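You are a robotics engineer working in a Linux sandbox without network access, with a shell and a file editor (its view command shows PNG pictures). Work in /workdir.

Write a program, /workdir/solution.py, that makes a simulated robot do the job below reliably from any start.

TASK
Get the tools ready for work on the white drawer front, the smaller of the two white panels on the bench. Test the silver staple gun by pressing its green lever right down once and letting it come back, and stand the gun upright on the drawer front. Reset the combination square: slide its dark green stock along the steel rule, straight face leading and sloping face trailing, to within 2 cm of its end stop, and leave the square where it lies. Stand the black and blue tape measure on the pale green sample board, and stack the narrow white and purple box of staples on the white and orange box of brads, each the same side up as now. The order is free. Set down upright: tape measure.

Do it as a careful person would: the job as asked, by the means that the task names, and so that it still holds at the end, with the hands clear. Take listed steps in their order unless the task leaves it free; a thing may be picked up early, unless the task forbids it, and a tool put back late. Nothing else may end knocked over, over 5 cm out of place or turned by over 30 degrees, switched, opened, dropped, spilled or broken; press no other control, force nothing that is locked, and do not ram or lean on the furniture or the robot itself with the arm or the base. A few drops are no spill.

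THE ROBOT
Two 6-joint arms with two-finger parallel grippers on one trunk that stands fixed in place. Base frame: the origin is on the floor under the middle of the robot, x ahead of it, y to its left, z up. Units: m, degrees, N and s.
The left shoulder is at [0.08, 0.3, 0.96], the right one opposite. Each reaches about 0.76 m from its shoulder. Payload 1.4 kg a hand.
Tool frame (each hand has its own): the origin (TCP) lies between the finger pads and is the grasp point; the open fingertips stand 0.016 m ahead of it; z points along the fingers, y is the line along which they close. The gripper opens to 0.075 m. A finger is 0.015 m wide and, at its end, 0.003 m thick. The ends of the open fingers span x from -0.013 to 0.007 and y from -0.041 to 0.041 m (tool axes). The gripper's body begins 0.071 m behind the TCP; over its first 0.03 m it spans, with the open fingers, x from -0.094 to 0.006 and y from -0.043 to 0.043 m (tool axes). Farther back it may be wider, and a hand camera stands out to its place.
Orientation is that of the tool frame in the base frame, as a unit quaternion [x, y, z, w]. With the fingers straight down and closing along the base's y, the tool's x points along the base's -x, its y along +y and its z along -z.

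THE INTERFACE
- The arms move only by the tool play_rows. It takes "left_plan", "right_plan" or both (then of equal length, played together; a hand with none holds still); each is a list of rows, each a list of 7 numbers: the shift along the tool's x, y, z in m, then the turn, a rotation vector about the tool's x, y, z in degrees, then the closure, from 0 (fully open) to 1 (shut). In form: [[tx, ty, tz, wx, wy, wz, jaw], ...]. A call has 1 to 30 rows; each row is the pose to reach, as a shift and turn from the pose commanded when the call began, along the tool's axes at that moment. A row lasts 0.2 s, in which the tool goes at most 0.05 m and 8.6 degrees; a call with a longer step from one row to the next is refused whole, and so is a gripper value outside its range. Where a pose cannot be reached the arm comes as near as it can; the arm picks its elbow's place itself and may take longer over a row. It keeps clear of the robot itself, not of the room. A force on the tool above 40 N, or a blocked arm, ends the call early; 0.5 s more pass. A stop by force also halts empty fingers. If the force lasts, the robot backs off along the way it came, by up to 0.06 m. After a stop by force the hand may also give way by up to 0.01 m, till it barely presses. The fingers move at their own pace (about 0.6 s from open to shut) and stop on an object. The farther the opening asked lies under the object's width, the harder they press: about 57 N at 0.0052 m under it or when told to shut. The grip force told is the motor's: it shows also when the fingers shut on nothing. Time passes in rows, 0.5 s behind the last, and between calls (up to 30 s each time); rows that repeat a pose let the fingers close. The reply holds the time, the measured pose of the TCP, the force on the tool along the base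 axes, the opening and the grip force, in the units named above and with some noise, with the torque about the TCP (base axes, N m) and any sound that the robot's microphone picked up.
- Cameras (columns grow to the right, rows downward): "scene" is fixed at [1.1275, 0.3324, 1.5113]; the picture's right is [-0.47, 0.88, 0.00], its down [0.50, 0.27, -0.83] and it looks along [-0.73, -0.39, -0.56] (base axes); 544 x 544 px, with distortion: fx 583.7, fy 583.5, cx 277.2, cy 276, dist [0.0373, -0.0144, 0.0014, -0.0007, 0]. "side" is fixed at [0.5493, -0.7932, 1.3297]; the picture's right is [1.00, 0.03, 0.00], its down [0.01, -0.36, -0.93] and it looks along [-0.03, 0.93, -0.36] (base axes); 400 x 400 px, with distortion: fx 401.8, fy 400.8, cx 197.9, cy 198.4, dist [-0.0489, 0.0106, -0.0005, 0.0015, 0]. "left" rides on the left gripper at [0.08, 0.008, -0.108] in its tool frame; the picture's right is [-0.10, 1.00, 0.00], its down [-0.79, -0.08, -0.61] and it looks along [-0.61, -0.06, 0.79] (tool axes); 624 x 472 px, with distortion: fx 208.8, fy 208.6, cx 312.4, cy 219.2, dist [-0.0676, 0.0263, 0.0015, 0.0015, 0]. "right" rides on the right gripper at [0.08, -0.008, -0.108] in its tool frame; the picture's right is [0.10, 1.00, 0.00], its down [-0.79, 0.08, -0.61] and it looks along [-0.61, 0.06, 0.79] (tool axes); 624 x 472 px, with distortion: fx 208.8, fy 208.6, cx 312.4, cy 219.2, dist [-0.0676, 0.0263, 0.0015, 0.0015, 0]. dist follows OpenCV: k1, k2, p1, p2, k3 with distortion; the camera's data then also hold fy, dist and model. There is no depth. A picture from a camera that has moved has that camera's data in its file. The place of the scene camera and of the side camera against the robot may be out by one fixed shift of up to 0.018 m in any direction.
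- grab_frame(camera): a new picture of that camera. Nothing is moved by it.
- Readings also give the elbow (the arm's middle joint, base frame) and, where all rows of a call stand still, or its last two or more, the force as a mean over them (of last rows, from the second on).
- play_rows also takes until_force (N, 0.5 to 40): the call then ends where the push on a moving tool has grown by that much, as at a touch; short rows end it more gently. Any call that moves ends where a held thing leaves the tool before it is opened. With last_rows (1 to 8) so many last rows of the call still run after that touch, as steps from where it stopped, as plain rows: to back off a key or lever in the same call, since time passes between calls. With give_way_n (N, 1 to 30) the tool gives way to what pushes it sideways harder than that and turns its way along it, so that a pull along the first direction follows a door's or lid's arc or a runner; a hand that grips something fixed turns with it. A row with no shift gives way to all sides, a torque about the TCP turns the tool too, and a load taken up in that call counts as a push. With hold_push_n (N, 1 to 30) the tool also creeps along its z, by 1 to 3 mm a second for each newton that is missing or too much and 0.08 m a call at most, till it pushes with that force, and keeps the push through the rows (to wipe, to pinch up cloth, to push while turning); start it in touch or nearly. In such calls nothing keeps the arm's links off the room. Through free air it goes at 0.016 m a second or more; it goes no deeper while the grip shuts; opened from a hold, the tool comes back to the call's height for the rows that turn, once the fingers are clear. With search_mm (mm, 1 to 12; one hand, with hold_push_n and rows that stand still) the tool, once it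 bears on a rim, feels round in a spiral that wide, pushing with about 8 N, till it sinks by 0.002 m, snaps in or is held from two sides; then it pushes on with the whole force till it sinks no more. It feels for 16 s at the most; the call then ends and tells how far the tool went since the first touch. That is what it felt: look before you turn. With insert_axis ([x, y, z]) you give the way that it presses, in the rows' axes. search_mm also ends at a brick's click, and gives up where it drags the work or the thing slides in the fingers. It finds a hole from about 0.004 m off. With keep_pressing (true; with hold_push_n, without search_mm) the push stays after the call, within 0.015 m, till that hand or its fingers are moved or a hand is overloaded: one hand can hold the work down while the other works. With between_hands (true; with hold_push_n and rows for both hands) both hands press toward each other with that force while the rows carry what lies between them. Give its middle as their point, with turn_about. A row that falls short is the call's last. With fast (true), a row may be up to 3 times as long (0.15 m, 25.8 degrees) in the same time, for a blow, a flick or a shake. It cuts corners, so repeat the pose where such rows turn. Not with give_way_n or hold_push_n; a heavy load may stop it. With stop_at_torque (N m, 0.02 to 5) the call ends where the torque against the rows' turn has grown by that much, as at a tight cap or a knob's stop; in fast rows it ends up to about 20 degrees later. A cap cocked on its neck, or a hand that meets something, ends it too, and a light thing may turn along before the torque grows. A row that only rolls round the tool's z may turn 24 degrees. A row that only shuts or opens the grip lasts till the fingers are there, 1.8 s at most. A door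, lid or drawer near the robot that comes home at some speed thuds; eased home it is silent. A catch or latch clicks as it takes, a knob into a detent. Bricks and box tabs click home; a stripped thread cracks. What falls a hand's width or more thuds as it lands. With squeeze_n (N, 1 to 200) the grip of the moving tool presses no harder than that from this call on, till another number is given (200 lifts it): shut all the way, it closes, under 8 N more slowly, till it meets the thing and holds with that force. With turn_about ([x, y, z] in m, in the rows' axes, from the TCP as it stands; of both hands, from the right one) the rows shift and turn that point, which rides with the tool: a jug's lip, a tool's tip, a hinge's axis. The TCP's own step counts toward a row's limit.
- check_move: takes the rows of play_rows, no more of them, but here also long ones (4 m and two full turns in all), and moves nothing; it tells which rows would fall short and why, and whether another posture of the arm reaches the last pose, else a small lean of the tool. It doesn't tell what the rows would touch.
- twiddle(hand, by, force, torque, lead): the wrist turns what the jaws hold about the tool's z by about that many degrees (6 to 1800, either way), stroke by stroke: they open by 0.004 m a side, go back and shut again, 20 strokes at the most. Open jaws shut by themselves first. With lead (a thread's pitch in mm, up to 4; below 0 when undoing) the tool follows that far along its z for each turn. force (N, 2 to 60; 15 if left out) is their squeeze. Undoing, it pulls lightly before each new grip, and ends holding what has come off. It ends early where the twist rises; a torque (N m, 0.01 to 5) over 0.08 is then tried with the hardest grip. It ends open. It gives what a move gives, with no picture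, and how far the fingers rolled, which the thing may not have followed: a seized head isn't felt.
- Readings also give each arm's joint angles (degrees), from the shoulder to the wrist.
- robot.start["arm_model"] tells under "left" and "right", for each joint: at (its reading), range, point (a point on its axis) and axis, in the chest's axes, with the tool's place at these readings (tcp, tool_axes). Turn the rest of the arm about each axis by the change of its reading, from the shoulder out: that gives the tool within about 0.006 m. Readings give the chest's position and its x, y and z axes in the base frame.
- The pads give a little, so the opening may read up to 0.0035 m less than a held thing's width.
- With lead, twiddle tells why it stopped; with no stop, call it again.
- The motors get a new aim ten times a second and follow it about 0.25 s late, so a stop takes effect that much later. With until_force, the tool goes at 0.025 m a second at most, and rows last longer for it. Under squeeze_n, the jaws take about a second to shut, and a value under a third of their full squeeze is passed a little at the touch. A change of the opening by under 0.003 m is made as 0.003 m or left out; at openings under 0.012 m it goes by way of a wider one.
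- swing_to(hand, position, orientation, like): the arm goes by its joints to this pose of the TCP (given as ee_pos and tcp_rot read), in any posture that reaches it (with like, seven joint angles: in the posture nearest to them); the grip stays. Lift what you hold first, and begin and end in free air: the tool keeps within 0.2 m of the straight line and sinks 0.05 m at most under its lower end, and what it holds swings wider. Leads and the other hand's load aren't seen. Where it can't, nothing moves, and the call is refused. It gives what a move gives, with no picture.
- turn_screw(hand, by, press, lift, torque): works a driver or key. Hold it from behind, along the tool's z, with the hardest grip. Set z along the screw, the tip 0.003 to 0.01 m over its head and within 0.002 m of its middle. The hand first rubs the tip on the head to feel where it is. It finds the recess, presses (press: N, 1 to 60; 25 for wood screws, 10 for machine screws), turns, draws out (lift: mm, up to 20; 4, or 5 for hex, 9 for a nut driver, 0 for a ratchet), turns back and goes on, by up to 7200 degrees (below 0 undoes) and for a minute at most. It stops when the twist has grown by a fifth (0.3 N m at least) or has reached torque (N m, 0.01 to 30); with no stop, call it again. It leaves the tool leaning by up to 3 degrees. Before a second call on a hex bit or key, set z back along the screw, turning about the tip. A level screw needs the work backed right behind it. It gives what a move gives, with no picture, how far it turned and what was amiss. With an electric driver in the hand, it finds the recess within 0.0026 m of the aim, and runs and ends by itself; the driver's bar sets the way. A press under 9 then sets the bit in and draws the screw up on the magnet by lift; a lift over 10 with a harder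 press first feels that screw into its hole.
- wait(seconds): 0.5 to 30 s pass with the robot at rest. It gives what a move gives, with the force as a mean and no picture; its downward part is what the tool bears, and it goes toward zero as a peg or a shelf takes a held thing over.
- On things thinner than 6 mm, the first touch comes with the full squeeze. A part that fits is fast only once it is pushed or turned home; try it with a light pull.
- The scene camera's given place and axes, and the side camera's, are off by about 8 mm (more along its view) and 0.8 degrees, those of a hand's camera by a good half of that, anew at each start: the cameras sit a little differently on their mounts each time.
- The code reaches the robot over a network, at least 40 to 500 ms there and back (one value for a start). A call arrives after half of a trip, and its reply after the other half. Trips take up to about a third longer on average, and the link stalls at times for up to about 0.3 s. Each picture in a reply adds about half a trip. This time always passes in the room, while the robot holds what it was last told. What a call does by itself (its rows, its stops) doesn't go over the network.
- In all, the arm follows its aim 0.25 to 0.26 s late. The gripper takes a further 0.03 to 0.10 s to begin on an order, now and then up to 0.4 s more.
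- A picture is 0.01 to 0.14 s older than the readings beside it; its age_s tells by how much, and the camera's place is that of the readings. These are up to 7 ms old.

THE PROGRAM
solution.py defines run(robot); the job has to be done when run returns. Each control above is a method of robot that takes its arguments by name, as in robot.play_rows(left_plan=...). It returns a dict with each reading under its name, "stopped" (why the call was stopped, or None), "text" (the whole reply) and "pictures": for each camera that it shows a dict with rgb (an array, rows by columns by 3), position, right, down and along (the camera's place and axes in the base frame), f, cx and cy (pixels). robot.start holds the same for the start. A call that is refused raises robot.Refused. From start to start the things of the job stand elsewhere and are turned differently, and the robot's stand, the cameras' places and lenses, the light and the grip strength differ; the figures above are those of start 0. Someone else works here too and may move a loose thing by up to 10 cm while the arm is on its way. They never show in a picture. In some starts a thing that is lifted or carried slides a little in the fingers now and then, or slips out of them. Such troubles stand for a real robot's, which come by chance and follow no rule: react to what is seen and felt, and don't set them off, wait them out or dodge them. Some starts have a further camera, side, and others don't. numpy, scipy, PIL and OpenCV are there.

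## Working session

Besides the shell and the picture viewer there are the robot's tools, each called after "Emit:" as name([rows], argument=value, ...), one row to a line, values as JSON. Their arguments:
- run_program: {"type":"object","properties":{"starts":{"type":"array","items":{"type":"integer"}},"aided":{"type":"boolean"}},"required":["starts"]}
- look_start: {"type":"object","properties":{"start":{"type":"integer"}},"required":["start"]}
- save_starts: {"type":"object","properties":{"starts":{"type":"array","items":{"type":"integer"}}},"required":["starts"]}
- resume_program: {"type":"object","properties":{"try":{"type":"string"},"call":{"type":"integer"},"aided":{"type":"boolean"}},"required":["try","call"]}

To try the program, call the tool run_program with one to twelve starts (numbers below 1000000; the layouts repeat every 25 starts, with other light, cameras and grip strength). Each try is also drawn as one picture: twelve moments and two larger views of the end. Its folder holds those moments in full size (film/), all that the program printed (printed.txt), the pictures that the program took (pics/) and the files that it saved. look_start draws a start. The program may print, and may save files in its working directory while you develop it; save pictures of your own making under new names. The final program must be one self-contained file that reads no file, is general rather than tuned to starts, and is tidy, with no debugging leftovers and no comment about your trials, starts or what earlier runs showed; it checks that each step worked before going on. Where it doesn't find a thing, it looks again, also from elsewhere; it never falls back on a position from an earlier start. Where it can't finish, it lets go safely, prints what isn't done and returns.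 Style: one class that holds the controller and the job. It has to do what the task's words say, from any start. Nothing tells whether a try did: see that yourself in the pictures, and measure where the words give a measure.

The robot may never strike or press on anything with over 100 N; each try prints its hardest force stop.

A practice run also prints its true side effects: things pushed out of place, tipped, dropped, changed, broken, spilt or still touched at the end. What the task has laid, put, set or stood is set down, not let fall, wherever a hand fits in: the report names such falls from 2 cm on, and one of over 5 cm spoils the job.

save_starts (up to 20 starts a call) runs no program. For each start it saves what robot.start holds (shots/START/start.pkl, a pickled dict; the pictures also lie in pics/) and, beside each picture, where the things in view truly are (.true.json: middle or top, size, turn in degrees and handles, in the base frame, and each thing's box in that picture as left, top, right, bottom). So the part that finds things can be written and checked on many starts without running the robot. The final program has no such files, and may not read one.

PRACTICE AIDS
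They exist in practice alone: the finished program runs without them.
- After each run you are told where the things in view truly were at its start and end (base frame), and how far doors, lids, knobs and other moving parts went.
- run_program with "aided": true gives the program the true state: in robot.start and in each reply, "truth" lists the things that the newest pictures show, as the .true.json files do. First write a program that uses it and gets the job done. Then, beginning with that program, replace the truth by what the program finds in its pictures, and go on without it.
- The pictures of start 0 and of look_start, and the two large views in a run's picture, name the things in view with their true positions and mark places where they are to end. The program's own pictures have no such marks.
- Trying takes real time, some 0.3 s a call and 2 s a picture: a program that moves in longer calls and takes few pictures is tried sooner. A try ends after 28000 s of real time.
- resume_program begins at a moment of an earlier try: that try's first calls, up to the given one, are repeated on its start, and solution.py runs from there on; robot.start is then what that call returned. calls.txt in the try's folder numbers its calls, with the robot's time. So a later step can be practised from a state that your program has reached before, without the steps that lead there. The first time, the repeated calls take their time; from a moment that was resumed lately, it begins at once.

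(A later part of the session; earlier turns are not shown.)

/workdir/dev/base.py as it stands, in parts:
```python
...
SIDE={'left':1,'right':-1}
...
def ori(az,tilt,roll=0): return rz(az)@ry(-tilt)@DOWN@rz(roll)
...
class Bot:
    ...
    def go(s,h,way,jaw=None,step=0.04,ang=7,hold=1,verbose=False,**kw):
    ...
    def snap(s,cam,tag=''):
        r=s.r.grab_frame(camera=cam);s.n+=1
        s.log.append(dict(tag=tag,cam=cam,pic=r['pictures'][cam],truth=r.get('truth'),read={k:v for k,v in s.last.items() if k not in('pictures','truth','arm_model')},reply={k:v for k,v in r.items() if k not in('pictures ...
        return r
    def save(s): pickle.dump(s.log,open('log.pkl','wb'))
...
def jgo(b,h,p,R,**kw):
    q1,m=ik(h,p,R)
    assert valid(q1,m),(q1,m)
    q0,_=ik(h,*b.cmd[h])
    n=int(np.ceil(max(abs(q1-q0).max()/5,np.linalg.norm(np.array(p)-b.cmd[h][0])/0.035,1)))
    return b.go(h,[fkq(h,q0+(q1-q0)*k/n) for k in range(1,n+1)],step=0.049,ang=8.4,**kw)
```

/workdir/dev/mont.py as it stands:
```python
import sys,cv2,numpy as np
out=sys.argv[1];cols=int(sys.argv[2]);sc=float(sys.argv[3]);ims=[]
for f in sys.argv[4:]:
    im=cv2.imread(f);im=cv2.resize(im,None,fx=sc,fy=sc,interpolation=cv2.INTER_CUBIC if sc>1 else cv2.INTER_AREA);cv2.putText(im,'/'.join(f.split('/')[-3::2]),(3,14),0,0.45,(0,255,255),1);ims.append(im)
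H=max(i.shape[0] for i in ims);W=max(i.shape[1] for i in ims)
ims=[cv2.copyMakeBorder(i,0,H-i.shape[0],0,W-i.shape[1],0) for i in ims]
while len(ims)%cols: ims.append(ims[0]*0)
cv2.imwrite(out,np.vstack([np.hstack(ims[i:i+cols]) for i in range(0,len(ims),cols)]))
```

Emit:
run_program(starts=[0], aided=true)

```text
start 0: the program ran to its end; ended at 43 s after 27 calls; force stops 0; side effects: none; picture: runs/004_start0/film.png
truly, at the start (base frame, m): staple gun lever middle [0.53, -0.125, 0.985], turned to -0.0 degrees (shut 0.0, open 18.0); staple gun middle [0.53, -0.1, 0.942], turned -90.0 degrees; drawer front middle [0.719, 0.062, 0.889], turned -86.0 degrees; tape measure middle [0.43, -0.04, 0.913], turned -90.0 degrees; painted sample board middle [0.53, -0.135, 0.886], turned -90.0 degrees; square stock middle [0.559, 0.141, 0.888], slid to 0.08 (shut 0.0, open 0.18); staple box middle [0.458, 0.066, 0.892], turned -98.0 degrees; brad box middle [0.43, -0.16, 0.895], turned -90.0 degrees; combination square middle [0.52, 0.13, 0.881], turned -90.0 degrees; lamp lead connector middle [0.675, -0.295, 0.884], turned -90.0 degrees; lamp lead middle [0.68, -0.355, 0.883]; cross-head screwdriver middle [0.52, -0.695, 0.895], turned -90.0 degrees; lamp lead middle [0.68, -0.505, 0.883]
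truly, at the end (base frame, m): staple gun lever middle [0.53, -0.125, 0.985], turned to -0.0 degrees (shut 0.0, open 18.0); staple gun middle [0.53, -0.1, 0.942], turned -90.0 degrees; drawer front middle [0.719, 0.062, 0.889], turned -86.0 degrees; tape measure middle [0.43, -0.04, 0.913], turned -90.0 degrees; painted sample board middle [0.53, -0.135, 0.886], turned -90.0 degrees; square stock middle [0.559, 0.141, 0.888], slid to 0.08 (shut 0.0, open 0.18); staple box middle [0.458, 0.066, 0.892], turned -98.0 degrees; brad box middle [0.43, -0.16, 0.895], turned -90.0 degrees; combination square middle [0.52, 0.13, 0.881], turned -90.0 degrees; impact driver direction switch middle [0.744, -0.336, 1.122], turned to -24.0 degrees (shut -24.0, open 24.0); impact driver middle [0.771, -0.332, 1.023], turned 10.0 degrees; lamp lead connector middle [0.675, -0.295, 0.884], turned -90.0 degrees; third hinge screw middle [0.885, -0.037, 0.914], slid to 0.0 (shut 0.0, open 0.012); impact driver trigger middle [0.809, -0.325, 1.04], slid to -0.0 (shut 0.0, open 0.008); fourth hinge screw middle [0.885, -0.083, 0.902], slid to 0.012 (shut 0.0, open 0.012); impact driver chuck middle [0.848, -0.318, 1.085], turned to 0.0 degrees (shut 0.0, open 360.0)
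truly, parts that move: staple gun lever turns from 0 (shut) to 18 (open) degrees: -0 at the start, -0 to -0 on the way, -0 at the end; square stock slides from 0 (shut) to 180 (open) mm: 80 at the start, 80 to 80 on the way, 80 at the end; impact driver direction switch turns from -24 (shut) to 24 (open) degrees: -24 at the start, -24 to -24 on the way, -24 at the end; impact driver trigger slides from 0 (shut) to 8 (open) mm: -0 at the start, -0 to -0 on the way, -0 at the end; third hinge screw slides from 0 (shut) to 12 (open) mm: 0 at the start, 0 to 0 on the way, 0 at the end; impact driver battery left release key turns from 0 (shut) to 8 (open) degrees: -0 at the start, -0 to -0 on the way, -0 at the end; fourth hinge screw slides from 0 (shut) to 12 (open) mm: 12 at the start, 12 to 12 on the way, 12 at the end; impact driver chuck turns from 0 (shut) to 360 (open) degrees: 0 at the start, 0 to 0 on the way, 0 at the end
1 t=1.7 left p [0.2839 0.2982 1.0011] err mm [-1.2 -0.5 -3.4] rot [ 0.   0.8 -0.1] F [-0.5, 0.4, -2.1] T [-0.03, -0.04, 0.03] w 0.075 0.2 q [0.4, 0.0, 0.0, 100.0, 80.9, 89.9, -0.2]
2 t=3.4 right p [ 0.285  -0.2994  1.0024] err mm [-1.   0.7 -2.1] rot [-0.1  0.8  0. ] F [0.0, -0.8, -2.8] T [-0.03, -0.02, 0.05] w 0.075 0.1 q [-0.1, 0.0, 0.0, 99.6, 81.0, 89.6, -0.1]
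3 t=7.1 left p [0.4375 0.1335 1.1391] err mm [-2.5  3.5 -0.9] rot [0.6 0.5 0.7] F [-4.2, -1.3, -3.0] T [0.08, 0.07, 0.0] w 0.075 0.1 q [4.2, 18.0, 0.0, 63.6, 74.2, 22.8, -63.4]
4 t=10.6 right p [ 0.5301 -0.0627  1.1104] err mm [-1.8 -2.7 -1.2] rot [-0.6  0.5  0.3] F [-4.9, -4.4, -3.3] T [0.01, -0.01, 0.08] w 0.075 0.0 q [35.8, 15.0, 0.0, 83.0, 16.7, 123.2, 13.5]
7 t=14.2 right p [ 0.5352 -0.0306  1.124 ] err mm [-1.1 -1.7  0.3] rot [-0.1  0.1 -0.1] F [-2.8, -2.4, -1.7] T [0.03, -0.04, 0.03] w 0.075 0.1 q [35.9, 15.1, 0.0, 82.7, 16.5, 123.5, 58.9]
10 t=17.6 right p [ 0.5467 -0.018   1.1543] err mm [-0.3 -2.   1.4] rot [-0.2 -0.1  0. ] F [-0.3, -1.1, -0.2] T [-0.05, -0.02, 0.0] w 0.075 0.1 q [35.8, 15.1, 0.0, 82.7, 16.3, 123.4, 103.6]
13 t=24.5 right p [ 0.5356 -0.0924  1.1238] err mm [-0.7 -1.3  0.1] rot [ 0.5  0.1 -0.4] F [-2.9, -2.4, -2.8] T [0.06, -0.03, -0.02] w 0.075 0.1 q [35.9, 15.2, 0.0, 82.6, 16.5, 123.5, -30.5]
16 t=27.9 right p [ 0.5463 -0.1053  1.1527] err mm [-0.7 -1.3 -0.2] rot [ 0.4  0.1 -0.3] F [-2.0, -0.6, -1.7] T [0.0, 0.0, -0.04] w 0.075 0.1 q [35.9, 15.3, 0.0, 82.6, 16.5, 123.5, -75.6]
19 t=33.0 right p [ 0.5308 -0.0611  1.1118] err mm [-1.1 -1.1  0.2] rot [-0.5  0.4  0.2] F [-1.5, -0.9, 0.0] T [-0.07, 0.01, 0.03] w 0.075 0.0 q [35.9, 15.3, 0.0, 82.4, 16.9, 123.4, 13.6]
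20 t=35.1 right p [ 0.5316 -0.0601  1.1133] err mm [-0.3 -0.1  1.7] rot [-0.  -0.   0.3] F [-0.7, -1.2, -0.5] T [0.02, 0.04, 0.02] w 0.0 43.9 q [36.0, 15.3, 0.0, 82.4, 16.3, 123.4, 13.7]
23 t=40.3 right p [ 0.5468 -0.0164  1.1548] err mm [-0.2 -0.4  1.9] rot [-0.2 -0.1  0.3] F [0.6, 0.7, 0.5] T [-0.04, 0.03, 0.01] w 0.0 44.3 q [35.9, 15.3, 0.0, 82.3, 16.5, 123.4, 103.6]
25 t=42.5 right p [ 0.547  -0.0165  1.155 ] err mm [ 0.  -0.5  2.1] rot [-0.2 -0.2  0.2] F [0.5, -0.5, 1.0] T [-0.02, 0.01, 0.01] w 0.0381 0.1 q [35.9, 15.3, 0.0, 82.3, 16.4, 123.4, 103.5]
```

```bash
cd /workdir; P=runs/004_start0/pics; python3 dev/mont.py view/a.jpg 3 1 $(ls $P/*left.png | tail -8) $(ls $P/*right.png | tail -2) $(ls $P/*scene.png | tail -5 | head -2)
```

```text
(no output)
```

View /workdir/view/a.jpg

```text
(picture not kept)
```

```bash
cd /workdir; cat > dev/cam.py <<'E'
import numpy as np, cv2, pickle
def proj(p,X,R=None,c=None):
    if R is None: R=np.array([p['right'],p['down'],p['along']]);c=np.array(p['position'])
    v=(np.asarray(X,float)-c)@R.T;x=v[...,0]/v[...,2];y=v[...,1]/v[...,2];k1,k2,p1,p2,k3=p['dist'];r=x*x+y*y;s=1+k1*r+k2*r*r
    return np.stack([p['f']*(x*s+2*p1*x*y+p2*(r+2*x*x))+p['cx'],p['fy']*(y*s+p1*(r+2*y*y)+2*p2*x*y)+p['cy']],-1)
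def crop(p,box,sc,gamma=1):
    x0,y0,x1,y1=box;im=cv2.resize(p['rgb'][y0:y1,x0:x1,::-1],None,fx=sc,fy=sc,interpolation=cv2.INTER_CUBIC)
    im=(255*(im/255.)**gamma).astype(np.uint8)
    return im,lambda uv:np.round((np.asarray(uv)-[x0,y0]+0.5)*sc-0.5).astype(np.int32)
E
cat > dev/g1.py <<'E'
from cam import *
from base import *
L=pickle.load(open('/workdir/runs/004_start0/log.pkl','rb'))
out=[]
for i,hand,box,sc,pl in [(10,'right',(230,110,410,290),5,'xz'),(1,'left',(340,90,520,270),5,'xz'),(12,'right',(230,110,410,290),5,'yz'),(1,'right',(140,90,320,270),5,'xz')]:
    e=L[i];p=e['pic'];im,f=crop(p,box,sc,0.6)
    t=np.array(e['read'][hand+'_ee_pos']);R=Ro.from_quat(e['read'][hand+'_tcp_rot']).as_matrix()
    for a in np.arange(-0.1,0.101,0.02):
        for z in np.arange(-0.2,0.021,0.02):
            P=[a,0,z] if pl=='xz' else [0,a,z]
            cv2.circle(im,tuple(map(int,f(proj(p,t+R@P)))),3 if abs(a)+abs(z)>1e-6 else 6,(0,0,255) if abs(a)<1e-6 or abs(z)<1e-6 else (0,255,255),-1)
    out.append(im)
cv2.imwrite('/workdir/view/a.jpg',np.vstack([np.hstack(out[:2]),np.hstack(out[2:])]))
E
cd dev; python3 g1.py
```

```text
(no output)
```

View /workdir/view/a.jpg

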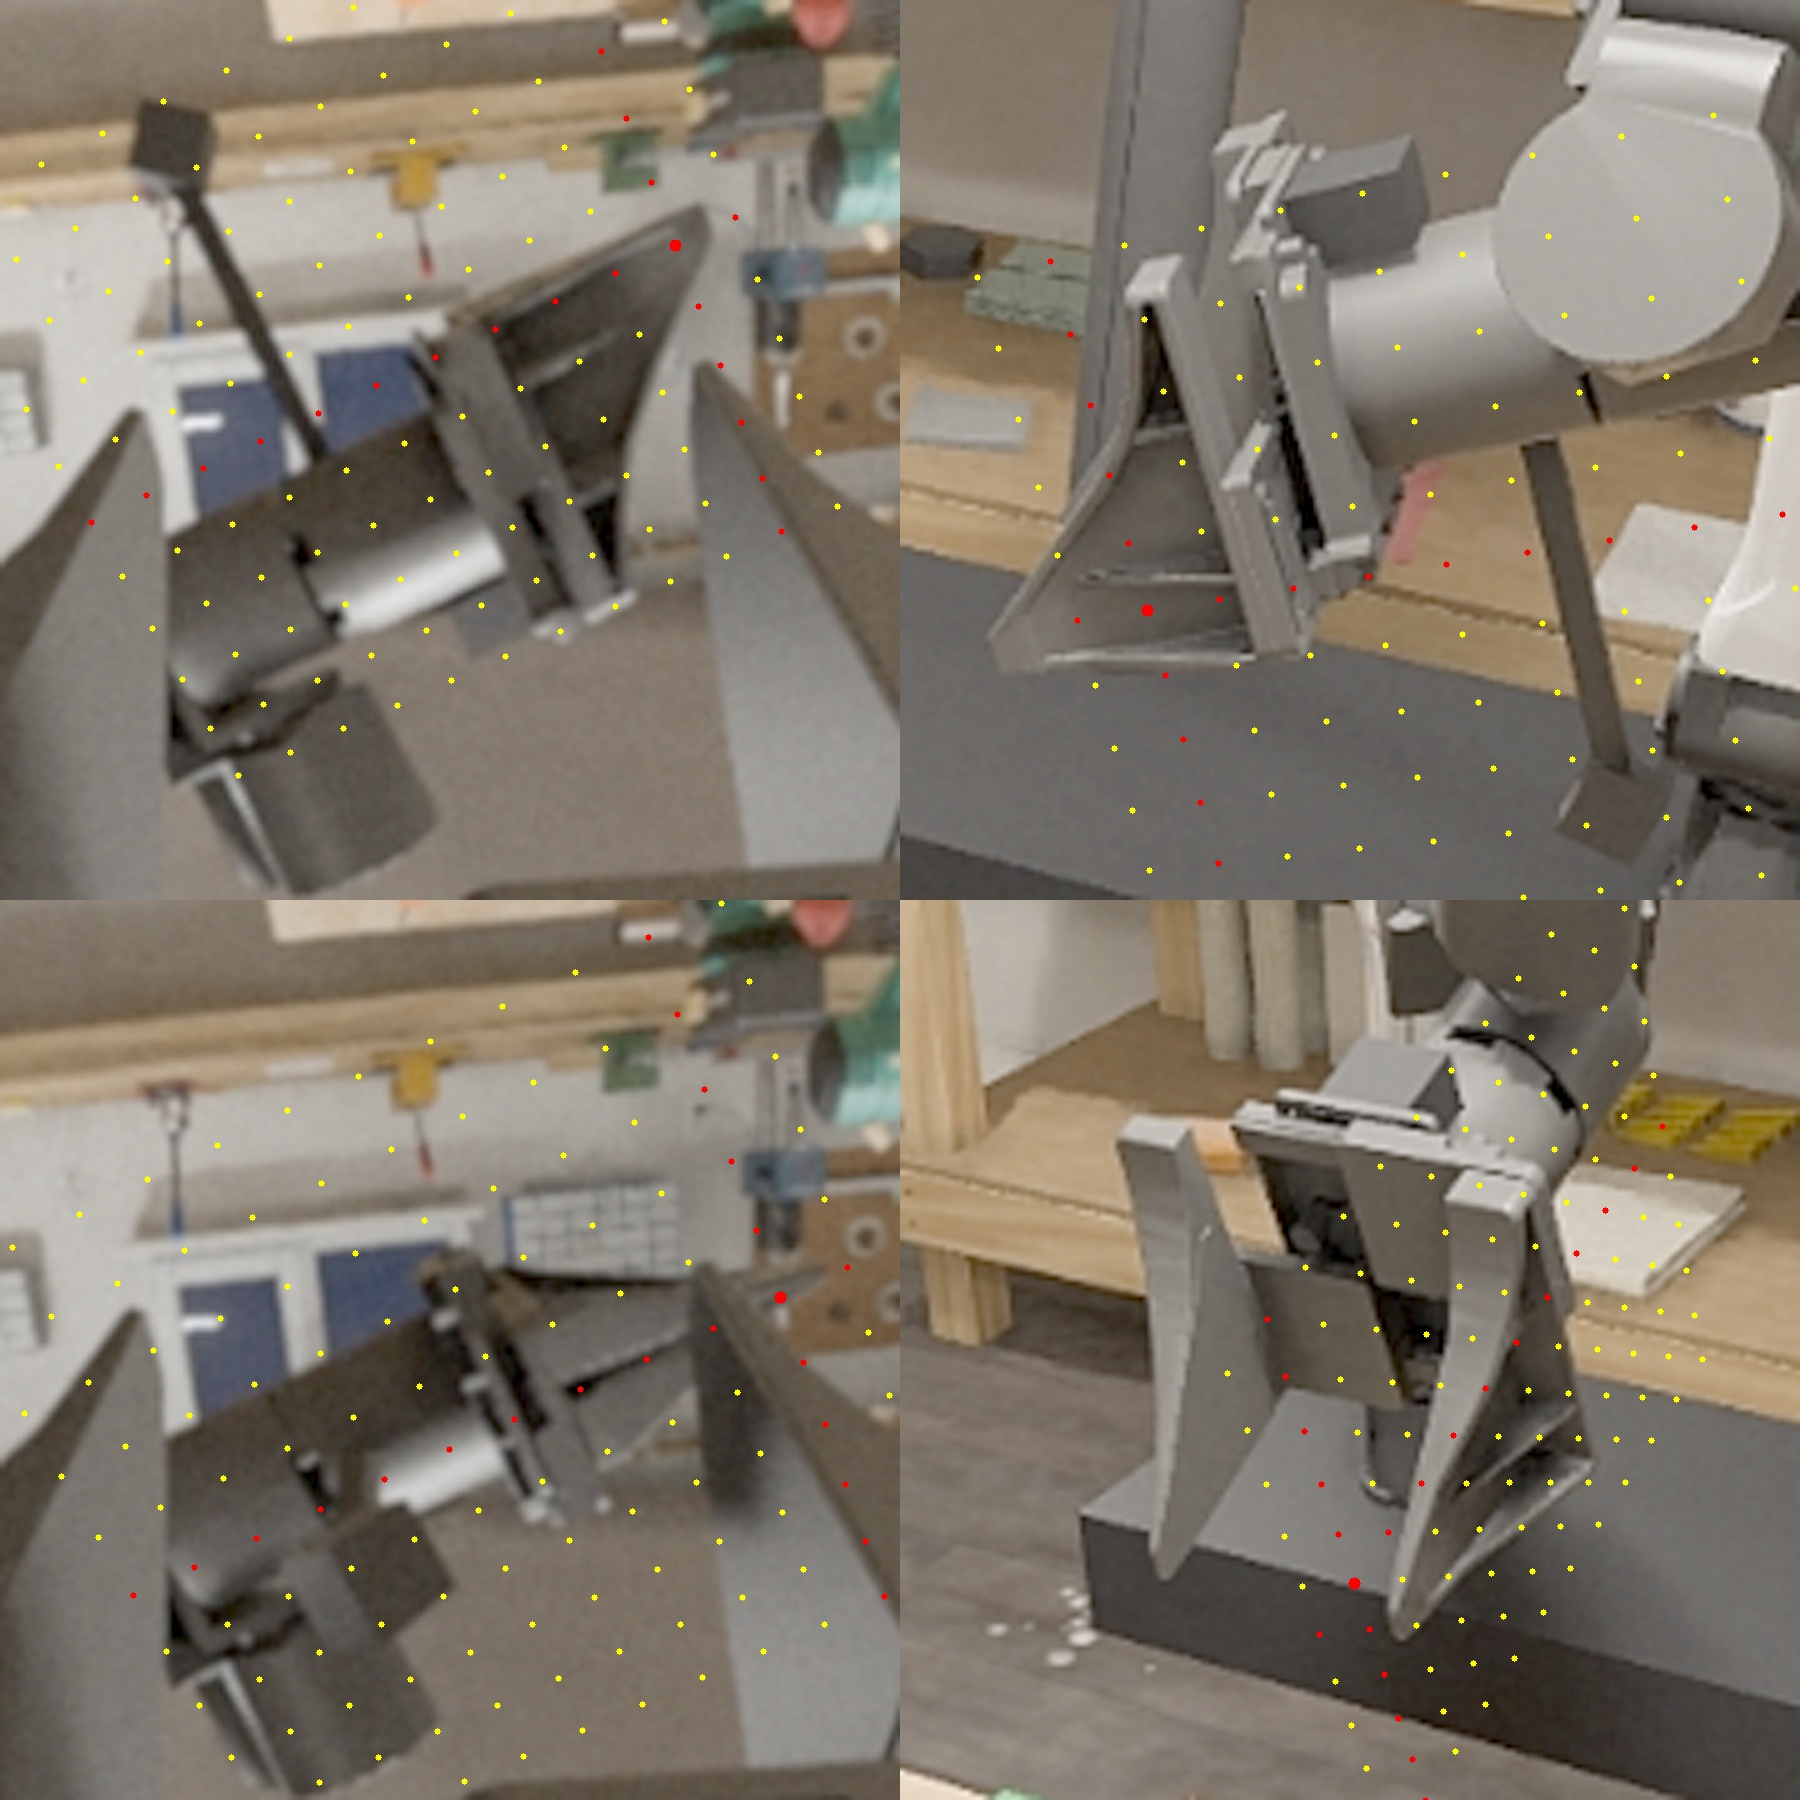

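```bash
cd /workdir/dev; cat > e3.py <<'E'
def tr(b,*names):
    T=b.last.get('truth') or []
    for t in T:
        if t['name'] in names: print('     ',t['name'],t['centre'],t.get('yaw'),t.get('tilt'),t.get('now'))
def run(robot):
    b=Bot(robot)
    for h in SIDE:
        p,R=b.cmd[h]
        b.go(h,[(p+[-0.02,0,0.12],R)])
    T={t['name']:t for t in robot.start['truth']}
    hd=np.array(T['staple gun lever']['handles'][0])
    R=ori(15,25)
    tip=lambda p:np.array(p)-R@[0,0,0.016]
    jgo(b,'right',tip(hd+[0,0,0.03]),R,jaw=1,hold=4);b.snap('right')
    for dz in np.arange(0.005,-0.075,-0.005):
        b.go('right',[(tip(hd+[0,0,dz]),R)],hold=2);tr(b,'staple gun lever','staple gun')
        if b.last['stopped']:break
    b.snap('right');b.snap('scene')
    b.go('right',[(tip(hd+[0,0,0.03]),R)],step=0.01);tr(b,'staple gun lever','staple gun')
    jgo(b,'right',[0.35,-0.3,1.02],ori(0,20))
    kn=np.array(T['square stock']['handles'][0])
    R=ori(-20,35)
    st=np.array([kn[0]-0.035,kn[1]-0.04,0.888])
    jgo(b,'left',tip(st+[0,0,0.08]),R,jaw=1,hold=4);b.snap('left')
    b.go('left',[(tip(st+[0,0,0.0]),R)],step=0.02);b.snap('left');b.snap('scene')
    for dy in np.arange(0.01,0.08,0.01):
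        b.go('left',[(tip(st+[0,dy,0.0]),R)],hold=2);tr(b,'square stock','combination square')
    b.snap('left');b.snap('scene')
    b.go('left',[(tip(st+[0,0.06,0.08]),R)])
    st=np.array([0.50,0.36,0.88]);R=ori(8,20)
    jgo(b,'left',tip(st+[0,0,0.03]),R)
    for dz in np.arange(0.005,-0.04,-0.005):
        b.go('left',[(tip(st+[0,0,dz]),R)],hold=2)
        if b.last['stopped']:break
    b.go('left',[(tip(st+[0,0,0.05]),R)])
    b.save()
E
cat base.py e3.py > ../solution.py
```

```text
(no output)
```

Emit:
run_program(starts=[0], aided=true)

```text
start 0: the program ran to its end; ended at 71 s after 51 calls; force stops 0; side effects: stapler tipped; picture: runs/005_start0/film.png
truly, at the start (base frame, m): staple gun lever middle [0.53, -0.125, 0.985], turned to -0.0 degrees (shut 0.0, open 18.0); staple gun middle [0.53, -0.1, 0.942], turned -90.0 degrees; drawer front middle [0.719, 0.062, 0.889], turned -86.0 degrees; tape measure middle [0.43, -0.04, 0.913], turned -90.0 degrees; painted sample board middle [0.53, -0.135, 0.886], turned -90.0 degrees; square stock middle [0.559, 0.141, 0.888], slid to 0.08 (shut 0.0, open 0.18); staple box middle [0.458, 0.066, 0.892], turned -98.0 degrees; brad box middle [0.43, -0.16, 0.895], turned -90.0 degrees; combination square middle [0.52, 0.13, 0.881], turned -90.0 degrees; lamp lead connector middle [0.675, -0.295, 0.884], turned -90.0 degrees; lamp lead middle [0.68, -0.355, 0.883]; cross-head screwdriver middle [0.52, -0.695, 0.895], turned -90.0 degrees; lamp lead middle [0.68, -0.505, 0.883]
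truly, at the end (base frame, m): staple gun lever middle [0.447, -0.121, 0.957], turned to -0.0 degrees (shut 0.0, open 18.0); staple gun middle [0.483, -0.097, 0.932], turned -92.0 degrees; drawer front middle [0.719, 0.062, 0.889], turned -86.0 degrees; tape measure middle [0.424, -0.04, 0.913], turned -90.0 degrees; painted sample board middle [0.53, -0.135, 0.886], turned -90.0 degrees; square stock middle [0.559, 0.148, 0.888], slid to 0.0799 (shut 0.0, open 0.18); staple box middle [0.458, 0.066, 0.892], turned -98.0 degrees; brad box middle [0.43, -0.16, 0.895], turned -90.0 degrees; combination square middle [0.52, 0.138, 0.881], turned -91.0 degrees; cordless drill battery middle [0.78, 0.53, 0.905], turned -10.0 degrees; cordless drill battery right release key middle [0.802, 0.487, 0.906], turned to -0.0 degrees (shut 0.0, open 8.0); cordless drill middle [0.783, 0.529, 1.023], turned -10.0 degrees; lamp lead connector middle [0.675, -0.295, 0.884], turned -90.0 degrees; lamp lead middle [0.68, -0.355, 0.883]; cordless drill trigger middle [0.809, 0.525, 1.04], slid to -0.0 (shut 0.0, open 0.008); lamp lead splice middle [0.68, -0.43, 0.883], turned -90.0 degrees
truly, parts that move: staple gun lever turns from 0 (shut) to 18 (open) degrees: -0 at the start, -0 to 2 on the way, -0 at the end; square stock slides from 0 (shut) to 180 (open) mm: 80 at the start, 79.9 to 80 on the way, 79.9 at the end; impact driver direction switch turns from -24 (shut) to 24 (open) degrees: -24 at the start, -24 to -24 on the way, -24 at the end; impact driver trigger slides from 0 (shut) to 8 (open) mm: -0 at the start, -0 to -0 on the way, -0 at the end; impact driver battery left release key turns from 0 (shut) to 8 (open) degrees: -0 at the start, -0 to -0 on the way,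 -0 at the end; third hinge screw slides from 0 (shut) to 12 (open) mm: 0 at the start, 0 to 0 on the way, 0 at the end; fourth hinge screw slides from 0 (shut) to 12 (open) mm: 12 at the start, 12 to 12 on the way, 12 at the end; second hinge screw slides from 0 (shut) to 12 (open) mm: 0 at the start, 0 to 0 on the way, 0 at the end
are [0.52, 0.136, 0.881] -91.0 0 None
37 t=53.0 left p [0.5212 0.1739 0.9052] err mm [ 4.8 -9.2  4.1] rot [-1.3 -1.  -0.4] F [5.3, -2.7, 0.6] T [-0.06, -0.01, 0.02] w 0.0 43.7 q [14.2, 24.8, 0.0, 96.2, 22.8, 85.6, -4.5]
      square stock [0.559, 0.148, 0.888] None None 0.0799
      combination square [0.52, 0.138, 0.881] -91.0 0 None
40 t=55.2 left p [0.5163 0.1641 0.9719] err mm [-0.1  1.  -9.2] rot [ 0.2  1.  -0.1] F [-0.1, 0.2, -2.9] T [-0.05, -0.04, -0.08] w 0.0 43.8 q [16.1, 23.7, 0.0, 81.5, 40.9, 87.6, -3.2]
41 t=57.3 left p [0.4965 0.3598 0.9295] err mm [1.9 0.6 4.5] rot [-0.  -0.9 -0.3] F [-2.2, -0.7, 0.3] T [0.0, -0.06, -0.05] w 0.0 44.2 q [-7.8, 28.2, 0.0, 80.8, 50.1, 89.9, -0.1]
42 t=58.6 left p [0.496  0.3595 0.9063] err mm [1.4 0.3 6.3] rot [-0.  -0.7 -0.3] F [0.5, 0.5, 2.1] T [0.01, 0.03, -0.03] w 0.0 43.3 q [-7.8, 29.0, 0.0, 84.9, 45.3, 89.9, -0.1]
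43 t=59.9 left p [0.4954 0.3594 0.9008] err mm [0.8 0.2 5.8] rot [-0.  -0.7 -0.3] F [0.3, -0.5, 2.1] T [-0.01, 0.06, -0.04] w 0.0 43.4 q [-7.8, 29.1, 0.0, 86.0, 44.2, 89.9, -0.1]
44 t=61.3 left p [0.4955 0.3595 0.897 ] err mm [0.9 0.3 7. ] rot [-0.  -0.8 -0.3] F [-0.2, 0.7, 1.8] T [-0.02, 0.05, -0.07] w 0.0 43.8 q [-7.8, 29.2, 0.0, 86.7, 43.3, 89.9, -0.1]
45 t=62.6 left p [0.4957 0.3597 0.8947] err mm [1.1 0.5 9.7] rot [-0.  -0.8 -0.2] F [1.1, 0.6, 3.8] T [-0.02, 0.1, -0.01] w 0.0 43.9 q [-7.8, 29.3, 0.0, 87.1, 42.7, 89.9, -0.1]
46 t=64.0 left p [0.4958 0.3588 0.8946] err mm [ 1.2 -0.4 14.6] rot [ 0.  -1.1 -0.3] F [1.9, 1.1, 6.9] T [-0.02, 0.0, -0.03] w 0.0 43.4 q [-7.7, 29.1, 0.0, 87.5, 42.3, 89.9, 0.0]
47 t=65.3 left p [0.4958 0.3592 0.8943] err mm [ 1.2 -0.  19.3] rot [ 0.1 -1.1 -0.3] F [2.0, -0.2, 9.6] T [0.02, 0.12, -0.03] w 0.0 43.5 q [-7.8, 29.1, 0.0, 87.7, 42.1, 89.9, 0.0]
48 t=66.6 left p [0.4958 0.3593 0.8941] err mm [ 1.2  0.1 24.1] rot [ 0.1 -1.5 -0.3] F [0.7, 0.5, 10.1] T [-0.02, 0.05, -0.04] w 0.0 43.7 q [-7.8, 28.7, 0.0, 88.3, 41.4, 89.9, 0.0]
49 t=67.9 left p [0.4956 0.3593 0.8936] err mm [ 1.   0.1 28.6] rot [ 0.2 -1.8 -0.3] F [-0.1, -1.0, 13.0] T [-0.01, 0.08, -0.04] w 0.0 43.5 q [-7.8, 28.5, 0.0, 88.7, 41.0, 89.9, 0.0]
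50 t=69.2 left p [0.4956 0.3592 0.8933] err mm [ 1.  -0.  33.3] rot [ 0.2 -2.1 -0.3] F [-1.1, -1.1, 14.5] T [0.0, 0.16, -0.03] w 0.0 43.6 q [-7.8, 28.3, 0.0, 89.2, 40.5, 89.9, 0.0]
51 t=70.8 left p [0.4919 0.3591 0.9406] err mm [-2.7 -0.1 -4.4] rot [-0.1  0.4 -0.1] F [-6.4, -1.9, -3.1] T [-0.02, -0.07, -0.02] w 0.0 43.7 q [-7.8, 28.2, 0.0, 78.0, 54.2, 89.9, 0.0]
```

```bash
cd /workdir; cut -c1-200 runs/005_start0/printed.txt | head -85;  P=runs/005_start0/pics; python3 dev/mont.py view/a.jpg 3 1 $(ls $P/*.png | tail -8)
```

```text
1 t=1.7 left p [0.2839 0.2982 1.0011] err mm [-1.2 -0.5 -3.4] rot [ 0.   0.8 -0.1] F [-0.5, 0.4, -2.1] T [-0.03, -0.04, 0.03] w 0.075 0.2 q [0.4, 0.0, 0.0, 100.0, 80.9, 89.9, -0.2]
2 t=3.4 right p [ 0.285  -0.2994  1.0024] err mm [-1.   0.7 -2.1] rot [-0.1  0.8  0. ] F [0.0, -0.8, -2.8] T [-0.03, -0.02, 0.05] w 0.075 0.1 q [-0.1, 0.0, 0.0, 99.6, 81.0, 89.6, -0.1]
3 t=7.7 right p [ 0.5224 -0.1625  1.037 ] err mm [-1.1 -0.7  2.5] rot [ 0.1 -0.  -0. ] F [-6.0, -2.6, -2.7] T [0.03, 0.02, -0.03] w 0.0 44.4 q [16.7, 42.5, 0.0, 33.2, 79.3, 90.7, 1.6]
5 t=9.3 right p [ 0.5239 -0.1624  1.0092] err mm [ 0.4 -0.6 -0.3] rot [-0.   0.2 -0.2] F [3.9, 1.3, 1.9] T [0.0, 0.08, -0.01] w 0.0 43.7 q [16.6, 38.2, 0.0, 47.5, 69.5, 90.7, 1.6]
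      staple gun lever [0.53, -0.125, 0.985] None None -0.0
      staple gun [0.53, -0.1, 0.942] -90.0 0 None
6 t=10.7 right p [ 0.5249 -0.1621  1.0066] err mm [ 1.4 -0.3  2.1] rot [ 0.2 -0.3 -0.1] F [4.8, 2.0, 4.0] T [-0.02, 0.06, -0.01] w 0.0 43.6 q [16.6, 37.5, 0.0, 49.5, 67.8, 90.7, 1.6]
      staple gun lever [0.53, -0.125, 0.985] None None -0.0
      staple gun [0.53, -0.1, 0.942] -90.0 0 None
7 t=11.9 right p [ 0.5249 -0.1619  1.0063] err mm [ 1.4 -0.1  6.8] rot [ 0.3 -0.8 -0.1] F [4.9, 1.4, 6.2] T [0.01, 0.04, 0.01] w 0.0 43.8 q [16.6, 36.6, 0.0, 51.1, 66.4, 90.7, 1.6]
      staple gun lever [0.53, -0.125, 0.985] None None -0.0
      staple gun [0.53, -0.1, 0.942] -90.0 0 None
8 t=13.3 right p [ 0.5249 -0.1619  1.0061] err mm [ 1.4 -0.1 11.6] rot [ 0.4 -1.3 -0.2] F [4.8, 1.3, 6.2] T [-0.01, 0.07, -0.02] w 0.0 44.1 q [16.7, 36.0, 0.0, 52.3, 65.5, 90.7, 1.6]
      staple gun lever [0.53, -0.125, 0.985] None None -0.0
      staple gun [0.53, -0.1, 0.942] -90.0 0 None
9 t=14.7 right p [ 0.5248 -0.162   1.0058] err mm [ 1.3 -0.2 16.3] rot [ 0.6 -1.9 -0.2] F [3.4, 0.8, 6.5] T [-0.03, 0.1, -0.01] w 0.0 43.9 q [16.6, 34.8, 0.0, 54.5, 63.7, 90.7, 1.6]
      staple gun lever [0.53, -0.125, 0.985] None None -0.0
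      staple gun [0.53, -0.1, 0.942] -90.0 0 None
10 t=16.0 right p [ 0.525  -0.1617  1.0048] err mm [ 1.5  0.1 20.3] rot [ 0.7 -2.4 -0.2] F [3.0, 0.9, 8.7] T [-0.01, 0.08, 0.01] w 0.0 44.3 q [16.7, 34.2, 0.0, 55.9, 62.5, 90.8, 1.6]
      staple gun lever [0.53, -0.125, 0.985] None None 0.4
      staple gun [0.53, -0.1, 0.942] -90.0 0 None
11 t=17.3 right p [ 0.5251 -0.1616  1.0036] err mm [ 1.6  0.2 24.1] rot [ 0.8 -2.7 -0.2] F [2.5, 0.0, 9.3] T [0.02, 0.09, 0.01] w 0.0 43.8 q [16.7, 33.6, 0.0, 57.2, 61.4, 90.8, 1.6]
      staple gun lever [0.53, -0.125, 0.984] None None 1.0
      staple gun [0.53, -0.1, 0.942] -90.0 0 None
12 t=18.6 right p [ 0.5252 -0.1616  1.0023] err mm [ 1.7  0.2 27.8] rot [ 0.9 -3.1 -0.2] F [1.6, 1.3, 10.0] T [-0.05, 0.09, 0.0] w 0.0 43.5 q [16.7, 33.0, 0.0, 58.5, 60.2, 90.8, 1.7]
      staple gun lever [0.531, -0.125, 0.983] None None 1.6
      staple gun [0.531, -0.1, 0.942] -90.0 0 None
13 t=19.9 right p [ 0.5264 -0.1615  1.0013] err mm [ 2.9  0.3 31.8] rot [ 1.  -3.9 -0.2] F [-1.4, -0.6, 9.0] T [0.0, 0.07, -0.04] w 0.0 43.9 q [16.7, 32.2, 0.0, 60.2, 58.4, 90.9, 1.7]
      staple gun lever [0.532, -0.125, 0.983] None None 2.0
      staple gun [0.531, -0.1, 0.942] -90.0 1 None
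14 t=21.2 right p [ 0.5376 -0.1606  1.003 ] err mm [14.1  1.2 38.5] rot [ 1.1 -6.8 -0.7] F [1.6, -0.4, 9.8] T [0.07, 0.07, 0.04] w 0.0 43.8 q [16.7, 32.0, 0.0, 61.1, 55.0, 91.7, 1.7]
      staple gun lever [0.544, -0.125, 0.984] None None 1.7
      staple gun [0.538, -0.1, 0.943] -90.0 8 None
15 t=22.6 right p [ 0.5469 -0.1599  1.002 ] err mm [23.4  1.9 42.5] rot [ 1.7 -9.1 -0.8] F [2.5, -0.2, 10.0] T [0.04, 0.05, 0.04] w 0.0 43.9 q [16.5, 31.9, 0.0, 62.4, 51.6, 91.9, 1.6]
      staple gun lever [0.548, -0.124, 0.984] None None 1.5
      staple gun [0.54, -0.1, 0.944] -90.0 10 None
16 t=23.9 right p [ 0.5528 -0.1587  1.0006] err mm [29.3  3.1 46.1] rot [  1.9 -10.4  -0.8] F [2.5, 0.6, 9.3] T [-0.01, -0.04, -0.03] w 0.0 44.2 q [16.6, 31.9, 0.0, 63.4, 49.2, 92.1, 1.6]
      staple gun lever [0.546, -0.124, 0.984] None None 1.6
      staple gun [0.539, -0.099, 0.944] -90.0 9 None
17 t=25.2 right p [ 0.5368 -0.1614  0.9684] err mm [13.3  0.4 18.9] rot [ 0.7 -4.5 -0.5] F [2.4, -0.1, 5.0] T [-0.03, 0.03, -0.04] w 0.0 43.6 q [16.5, 33.4, 0.0, 66.1, 51.1, 91.4, 1.6]
      staple gun lever [0.505, -0.123, 0.985] None None -0.0
      staple gun [0.518, -0.098, 0.944] -92.0 17 None
18 t=26.6 right p [ 0.5365 -0.1613  0.9679] err mm [13.   0.5 23.4] rot [ 0.8 -4.7 -0.5] F [4.6, 0.6, 7.5] T [-0.04, 0.18, 0.04] w 0.0 43.3 q [16.5, 32.9, 0.0, 67.0, 50.3, 91.3, 1.6]
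      staple gun lever [0.504, -0.123, 0.985] None None 0.2
      staple gun [0.518, -0.098, 0.944] -92.0 17 None
19 t=27.9 right p [ 0.5404 -0.161   0.9669] err mm [16.9  0.8 27.4] rot [ 1.2 -5.7 -0.5] F [6.0, 1.7, 9.2] T [0.07, 0.23, 0.01] w 0.0 44.1 q [16.4, 32.8, 0.0, 67.8, 48.6, 91.3, 1.6]
      staple gun lever [0.507, -0.123, 0.984] None None 1.1
      staple gun [0.52, -0.098, 0.944] -92.0 16 None
20 t=29.2 right p [ 0.5452 -0.1609  0.9677] err mm [21.7  0.9 33.2] rot [ 1.5 -7.1 -0.7] F [5.2, 0.5, 8.5] T [0.03, 0.18, -0.01] w 0.0 43.8 q [16.3, 32.4, 0.0, 68.7, 46.6, 91.3, 1.5]
      staple gun lever [0.511, -0.123, 0.985] None None 0.8
      staple gun [0.522, -0.098, 0.944] -92.0 13 None
23 t=32.7 right p [ 0.5227 -0.163   1.0371] err mm [-0.8 -1.2  2.6] rot [ 0.  -0.3 -0. ] F [-6.5, -2.3, -3.7] T [-0.01, -0.02, 0.01] w 0.0 43.7 q [16.6, 41.7, 0.0, 34.6, 78.3, 90.8, 1.5]
      staple gun lever [0.447, -0.121, 0.957] None None -0.0
      staple gun [0.483, -0.097, 0.932] -92.0 55 None
24 t=36.5 right p [ 0.3508 -0.2989  1.0211] err mm [0.8 1.1 1.1] rot [-0.2  0.2  0.1] F [3.3, 0.9, 3.1] T [0.0, 0.06, -0.01] w 0.0 44.0 q [0.4, -4.0, 0.0, 98.9, 65.3, 90.3, 0.2]
25 t=39.8 left p [0.5127 0.1034 0.9826] err mm [-3.7  0.3  1.5] rot [0.1 0.4 0.1] F [-3.3, 1.9, -0.8] T [0.03, 0.02, -0.02] w 0.0 44.2 q [23.9, 27.4, 0.0, 73.9, 44.2, 92.2, 3.3]
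27 t=41.8 left p [0.5185 0.1023 0.908 ] err mm [ 2.1 -0.8  6.9] rot [-0.4 -0.4  0.2] F [-0.3, 0.4, 2.0] T [0.01, 0.09, -0.03] w 0.0 43.8 q [23.8, 29.7, 0.0, 87.9, 27.0, 92.2, 3.3]
30 t=43.7 left p [0.5188 0.1057 0.9053] err mm [ 2.4 -7.4  4.2] rot [-0.6 -0.4 -0.1] F [3.5, -3.6, 2.0] T [0.0, 0.07, 0.04] w 0.0 43.8 q [23.2, 29.5, 0.0, 88.9, 26.1, 91.4, 2.7]
      square stock [0.559, 0.141, 0.888] None None 0.08
      combination square [0.52, 0.13, 0.881] -90.0 0 None
31 t=45.0 left p [0.5203 0.1127 0.9053] err mm [  3.9 -10.4   4.2] rot [-1.3 -0.8 -0.4] F [3.9, -3.2, 1.7] T [-0.04, 0.04, 0.04] w 0.0 44.3 q [22.0, 28.8, 0.0, 90.2, 24.7, 90.1, 1.8]
      square stock [0.559, 0.141, 0.888] None None 0.08
      combination square [0.52, 0.131, 0.881] -90.0 0 None
32 t=46.4 left p [0.521  0.1238 0.9054] err mm [ 4.6 -9.3  4.3] rot [-1.3 -0.9 -0.4] F [4.7, -3.3, 1.3] T [0.0, -0.03, 0.05] w 0.0 43.8 q [20.7, 28.0, 0.0, 91.4, 24.3, 89.4, 0.8]
      square stock [0.559, 0.142, 0.888] None None 0.0799
      combination square [0.52, 0.132, 0.881] -90.0 0 None
33 t=47.7 left p [0.5207 0.1334 0.9053] err mm [ 4.3 -9.7  4.2] rot [-1.2 -0.9 -0.4] F [4.7, -2.9, 1.0] T [-0.06, 0.02, 0.06] w 0.0 44.1 q [19.5, 27.2, 0.0, 92.6, 23.9, 88.8, -0.2]
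      square stock [0.559, 0.143, 0.888] None None 0.0799
      combination square [0.52, 0.133, 0.881] -90.0 0 None
34 t=49.0 left p [0.5215 0.1437 0.9051] err mm [ 5.1 -9.4  4. ] rot [-1.3 -1.  -0.4] F [3.8, -2.8, 1.6] T [-0.02, 0.03, 0.02] w 0.0 43.8 q [18.1, 26.6, 0.0, 93.6, 23.4, 88.0, -1.3]
      square stock [0.56, 0.144, 0.888] None None 0.0799
      combination square [0.52, 0.134, 0.881] -90.0 0 None
35 t=50.4 left p [0.5217 0.1543 0.9054] err mm [ 5.3 -8.8  4.3] rot [-1.3 -1.  -0.3] F [4.6, -2.1, 1.0] T [-0.03, 0.01, 0.05] w 0.0 43.9 q [16.8, 26.0, 0.0, 94.5, 23.2, 87.3, -2.3]
      square stock [0.56, 0.145, 0.888] None None 0.0799
      combination square [0.52, 0.135, 0.881] -90.0 0 None
36 t=51.7 left p [0.5213 0.1638 0.9053] err mm [ 4.9 -9.3  4.2] rot [-1.3 -1.  -0.4] F [4.4, -3.0, 1.3] T [-0.07, -0.01, 0.04] w 0.0 44.3 q [15.5, 25.3, 0.0, 95.4, 23.0, 86.5, -3.4]
      square stock [0.559, 0.146, 0.888] None None 0.0799
      combination square [0.52, 0.136, 0.881] -91.0 0 None
37 t=53.0 left p [0.5212 0.1739 0.9052] err mm [ 4.8 -9.2  4.1] rot [-1.3 -1.  -0.4] F [5.3, -2.7, 0.6] T [-0.06, -0.01, 0.02] w 0.0 43.7 q [14.2, 24.8, 0.0, 96.2, 22.8, 85.6, -4.5]
      square stock [0.559, 0.148, 0.888] None None 0.0799
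      combination square [0.52, 0.138, 0.881] -91.0 0 None
40 t=55.2 left p [0.5163 0.1641 0.9719] err mm [-0.1  1.  -9.2] rot [ 0.2  1.  -0.1] F [-0.1, 0.2, -2.9] T [-0.05, -0.04, -0.08] w 0.0 43.8 q [16.1, 23.7, 0.0, 81.5, 40.9, 87.6, -3.2]
41 t=57.3 left p [0.4965 0.3598 0.9295] err mm [1.9 0.6 4.5] rot [-0.  -0.9 -0.3] F [-2.2, -0.7, 0.3] T [0.0, -0.06, -0.05] w 0.0 44.2 q [-7.8, 28.2, 0.0, 80.8, 50.1, 89.9, -0.1]
42 t=58.6 left p [0.496  0.3595 0.9063] err mm [1.4 0.3 6.3] rot [-0.  -0.7 -0.3] F [0.5, 0.5, 2.1] T [0.01, 0.03, -0.03] w 0.0 43.3 q [-7.8, 29.0, 0.0, 84.9, 45.3, 89.9, -0.1]
43 t=59.9 left p [0.4954 0.3594 0.9008] err mm [0.8 0.2 5.8] rot [-0.  -0.7 -0.3] F [0.3, -0.5, 2.1] T [-0.01, 0.06, -0.04] w 0.0 43.4 q [-7.8, 29.1, 0.0, 86.0, 44.2, 89.9, -0.1]
```

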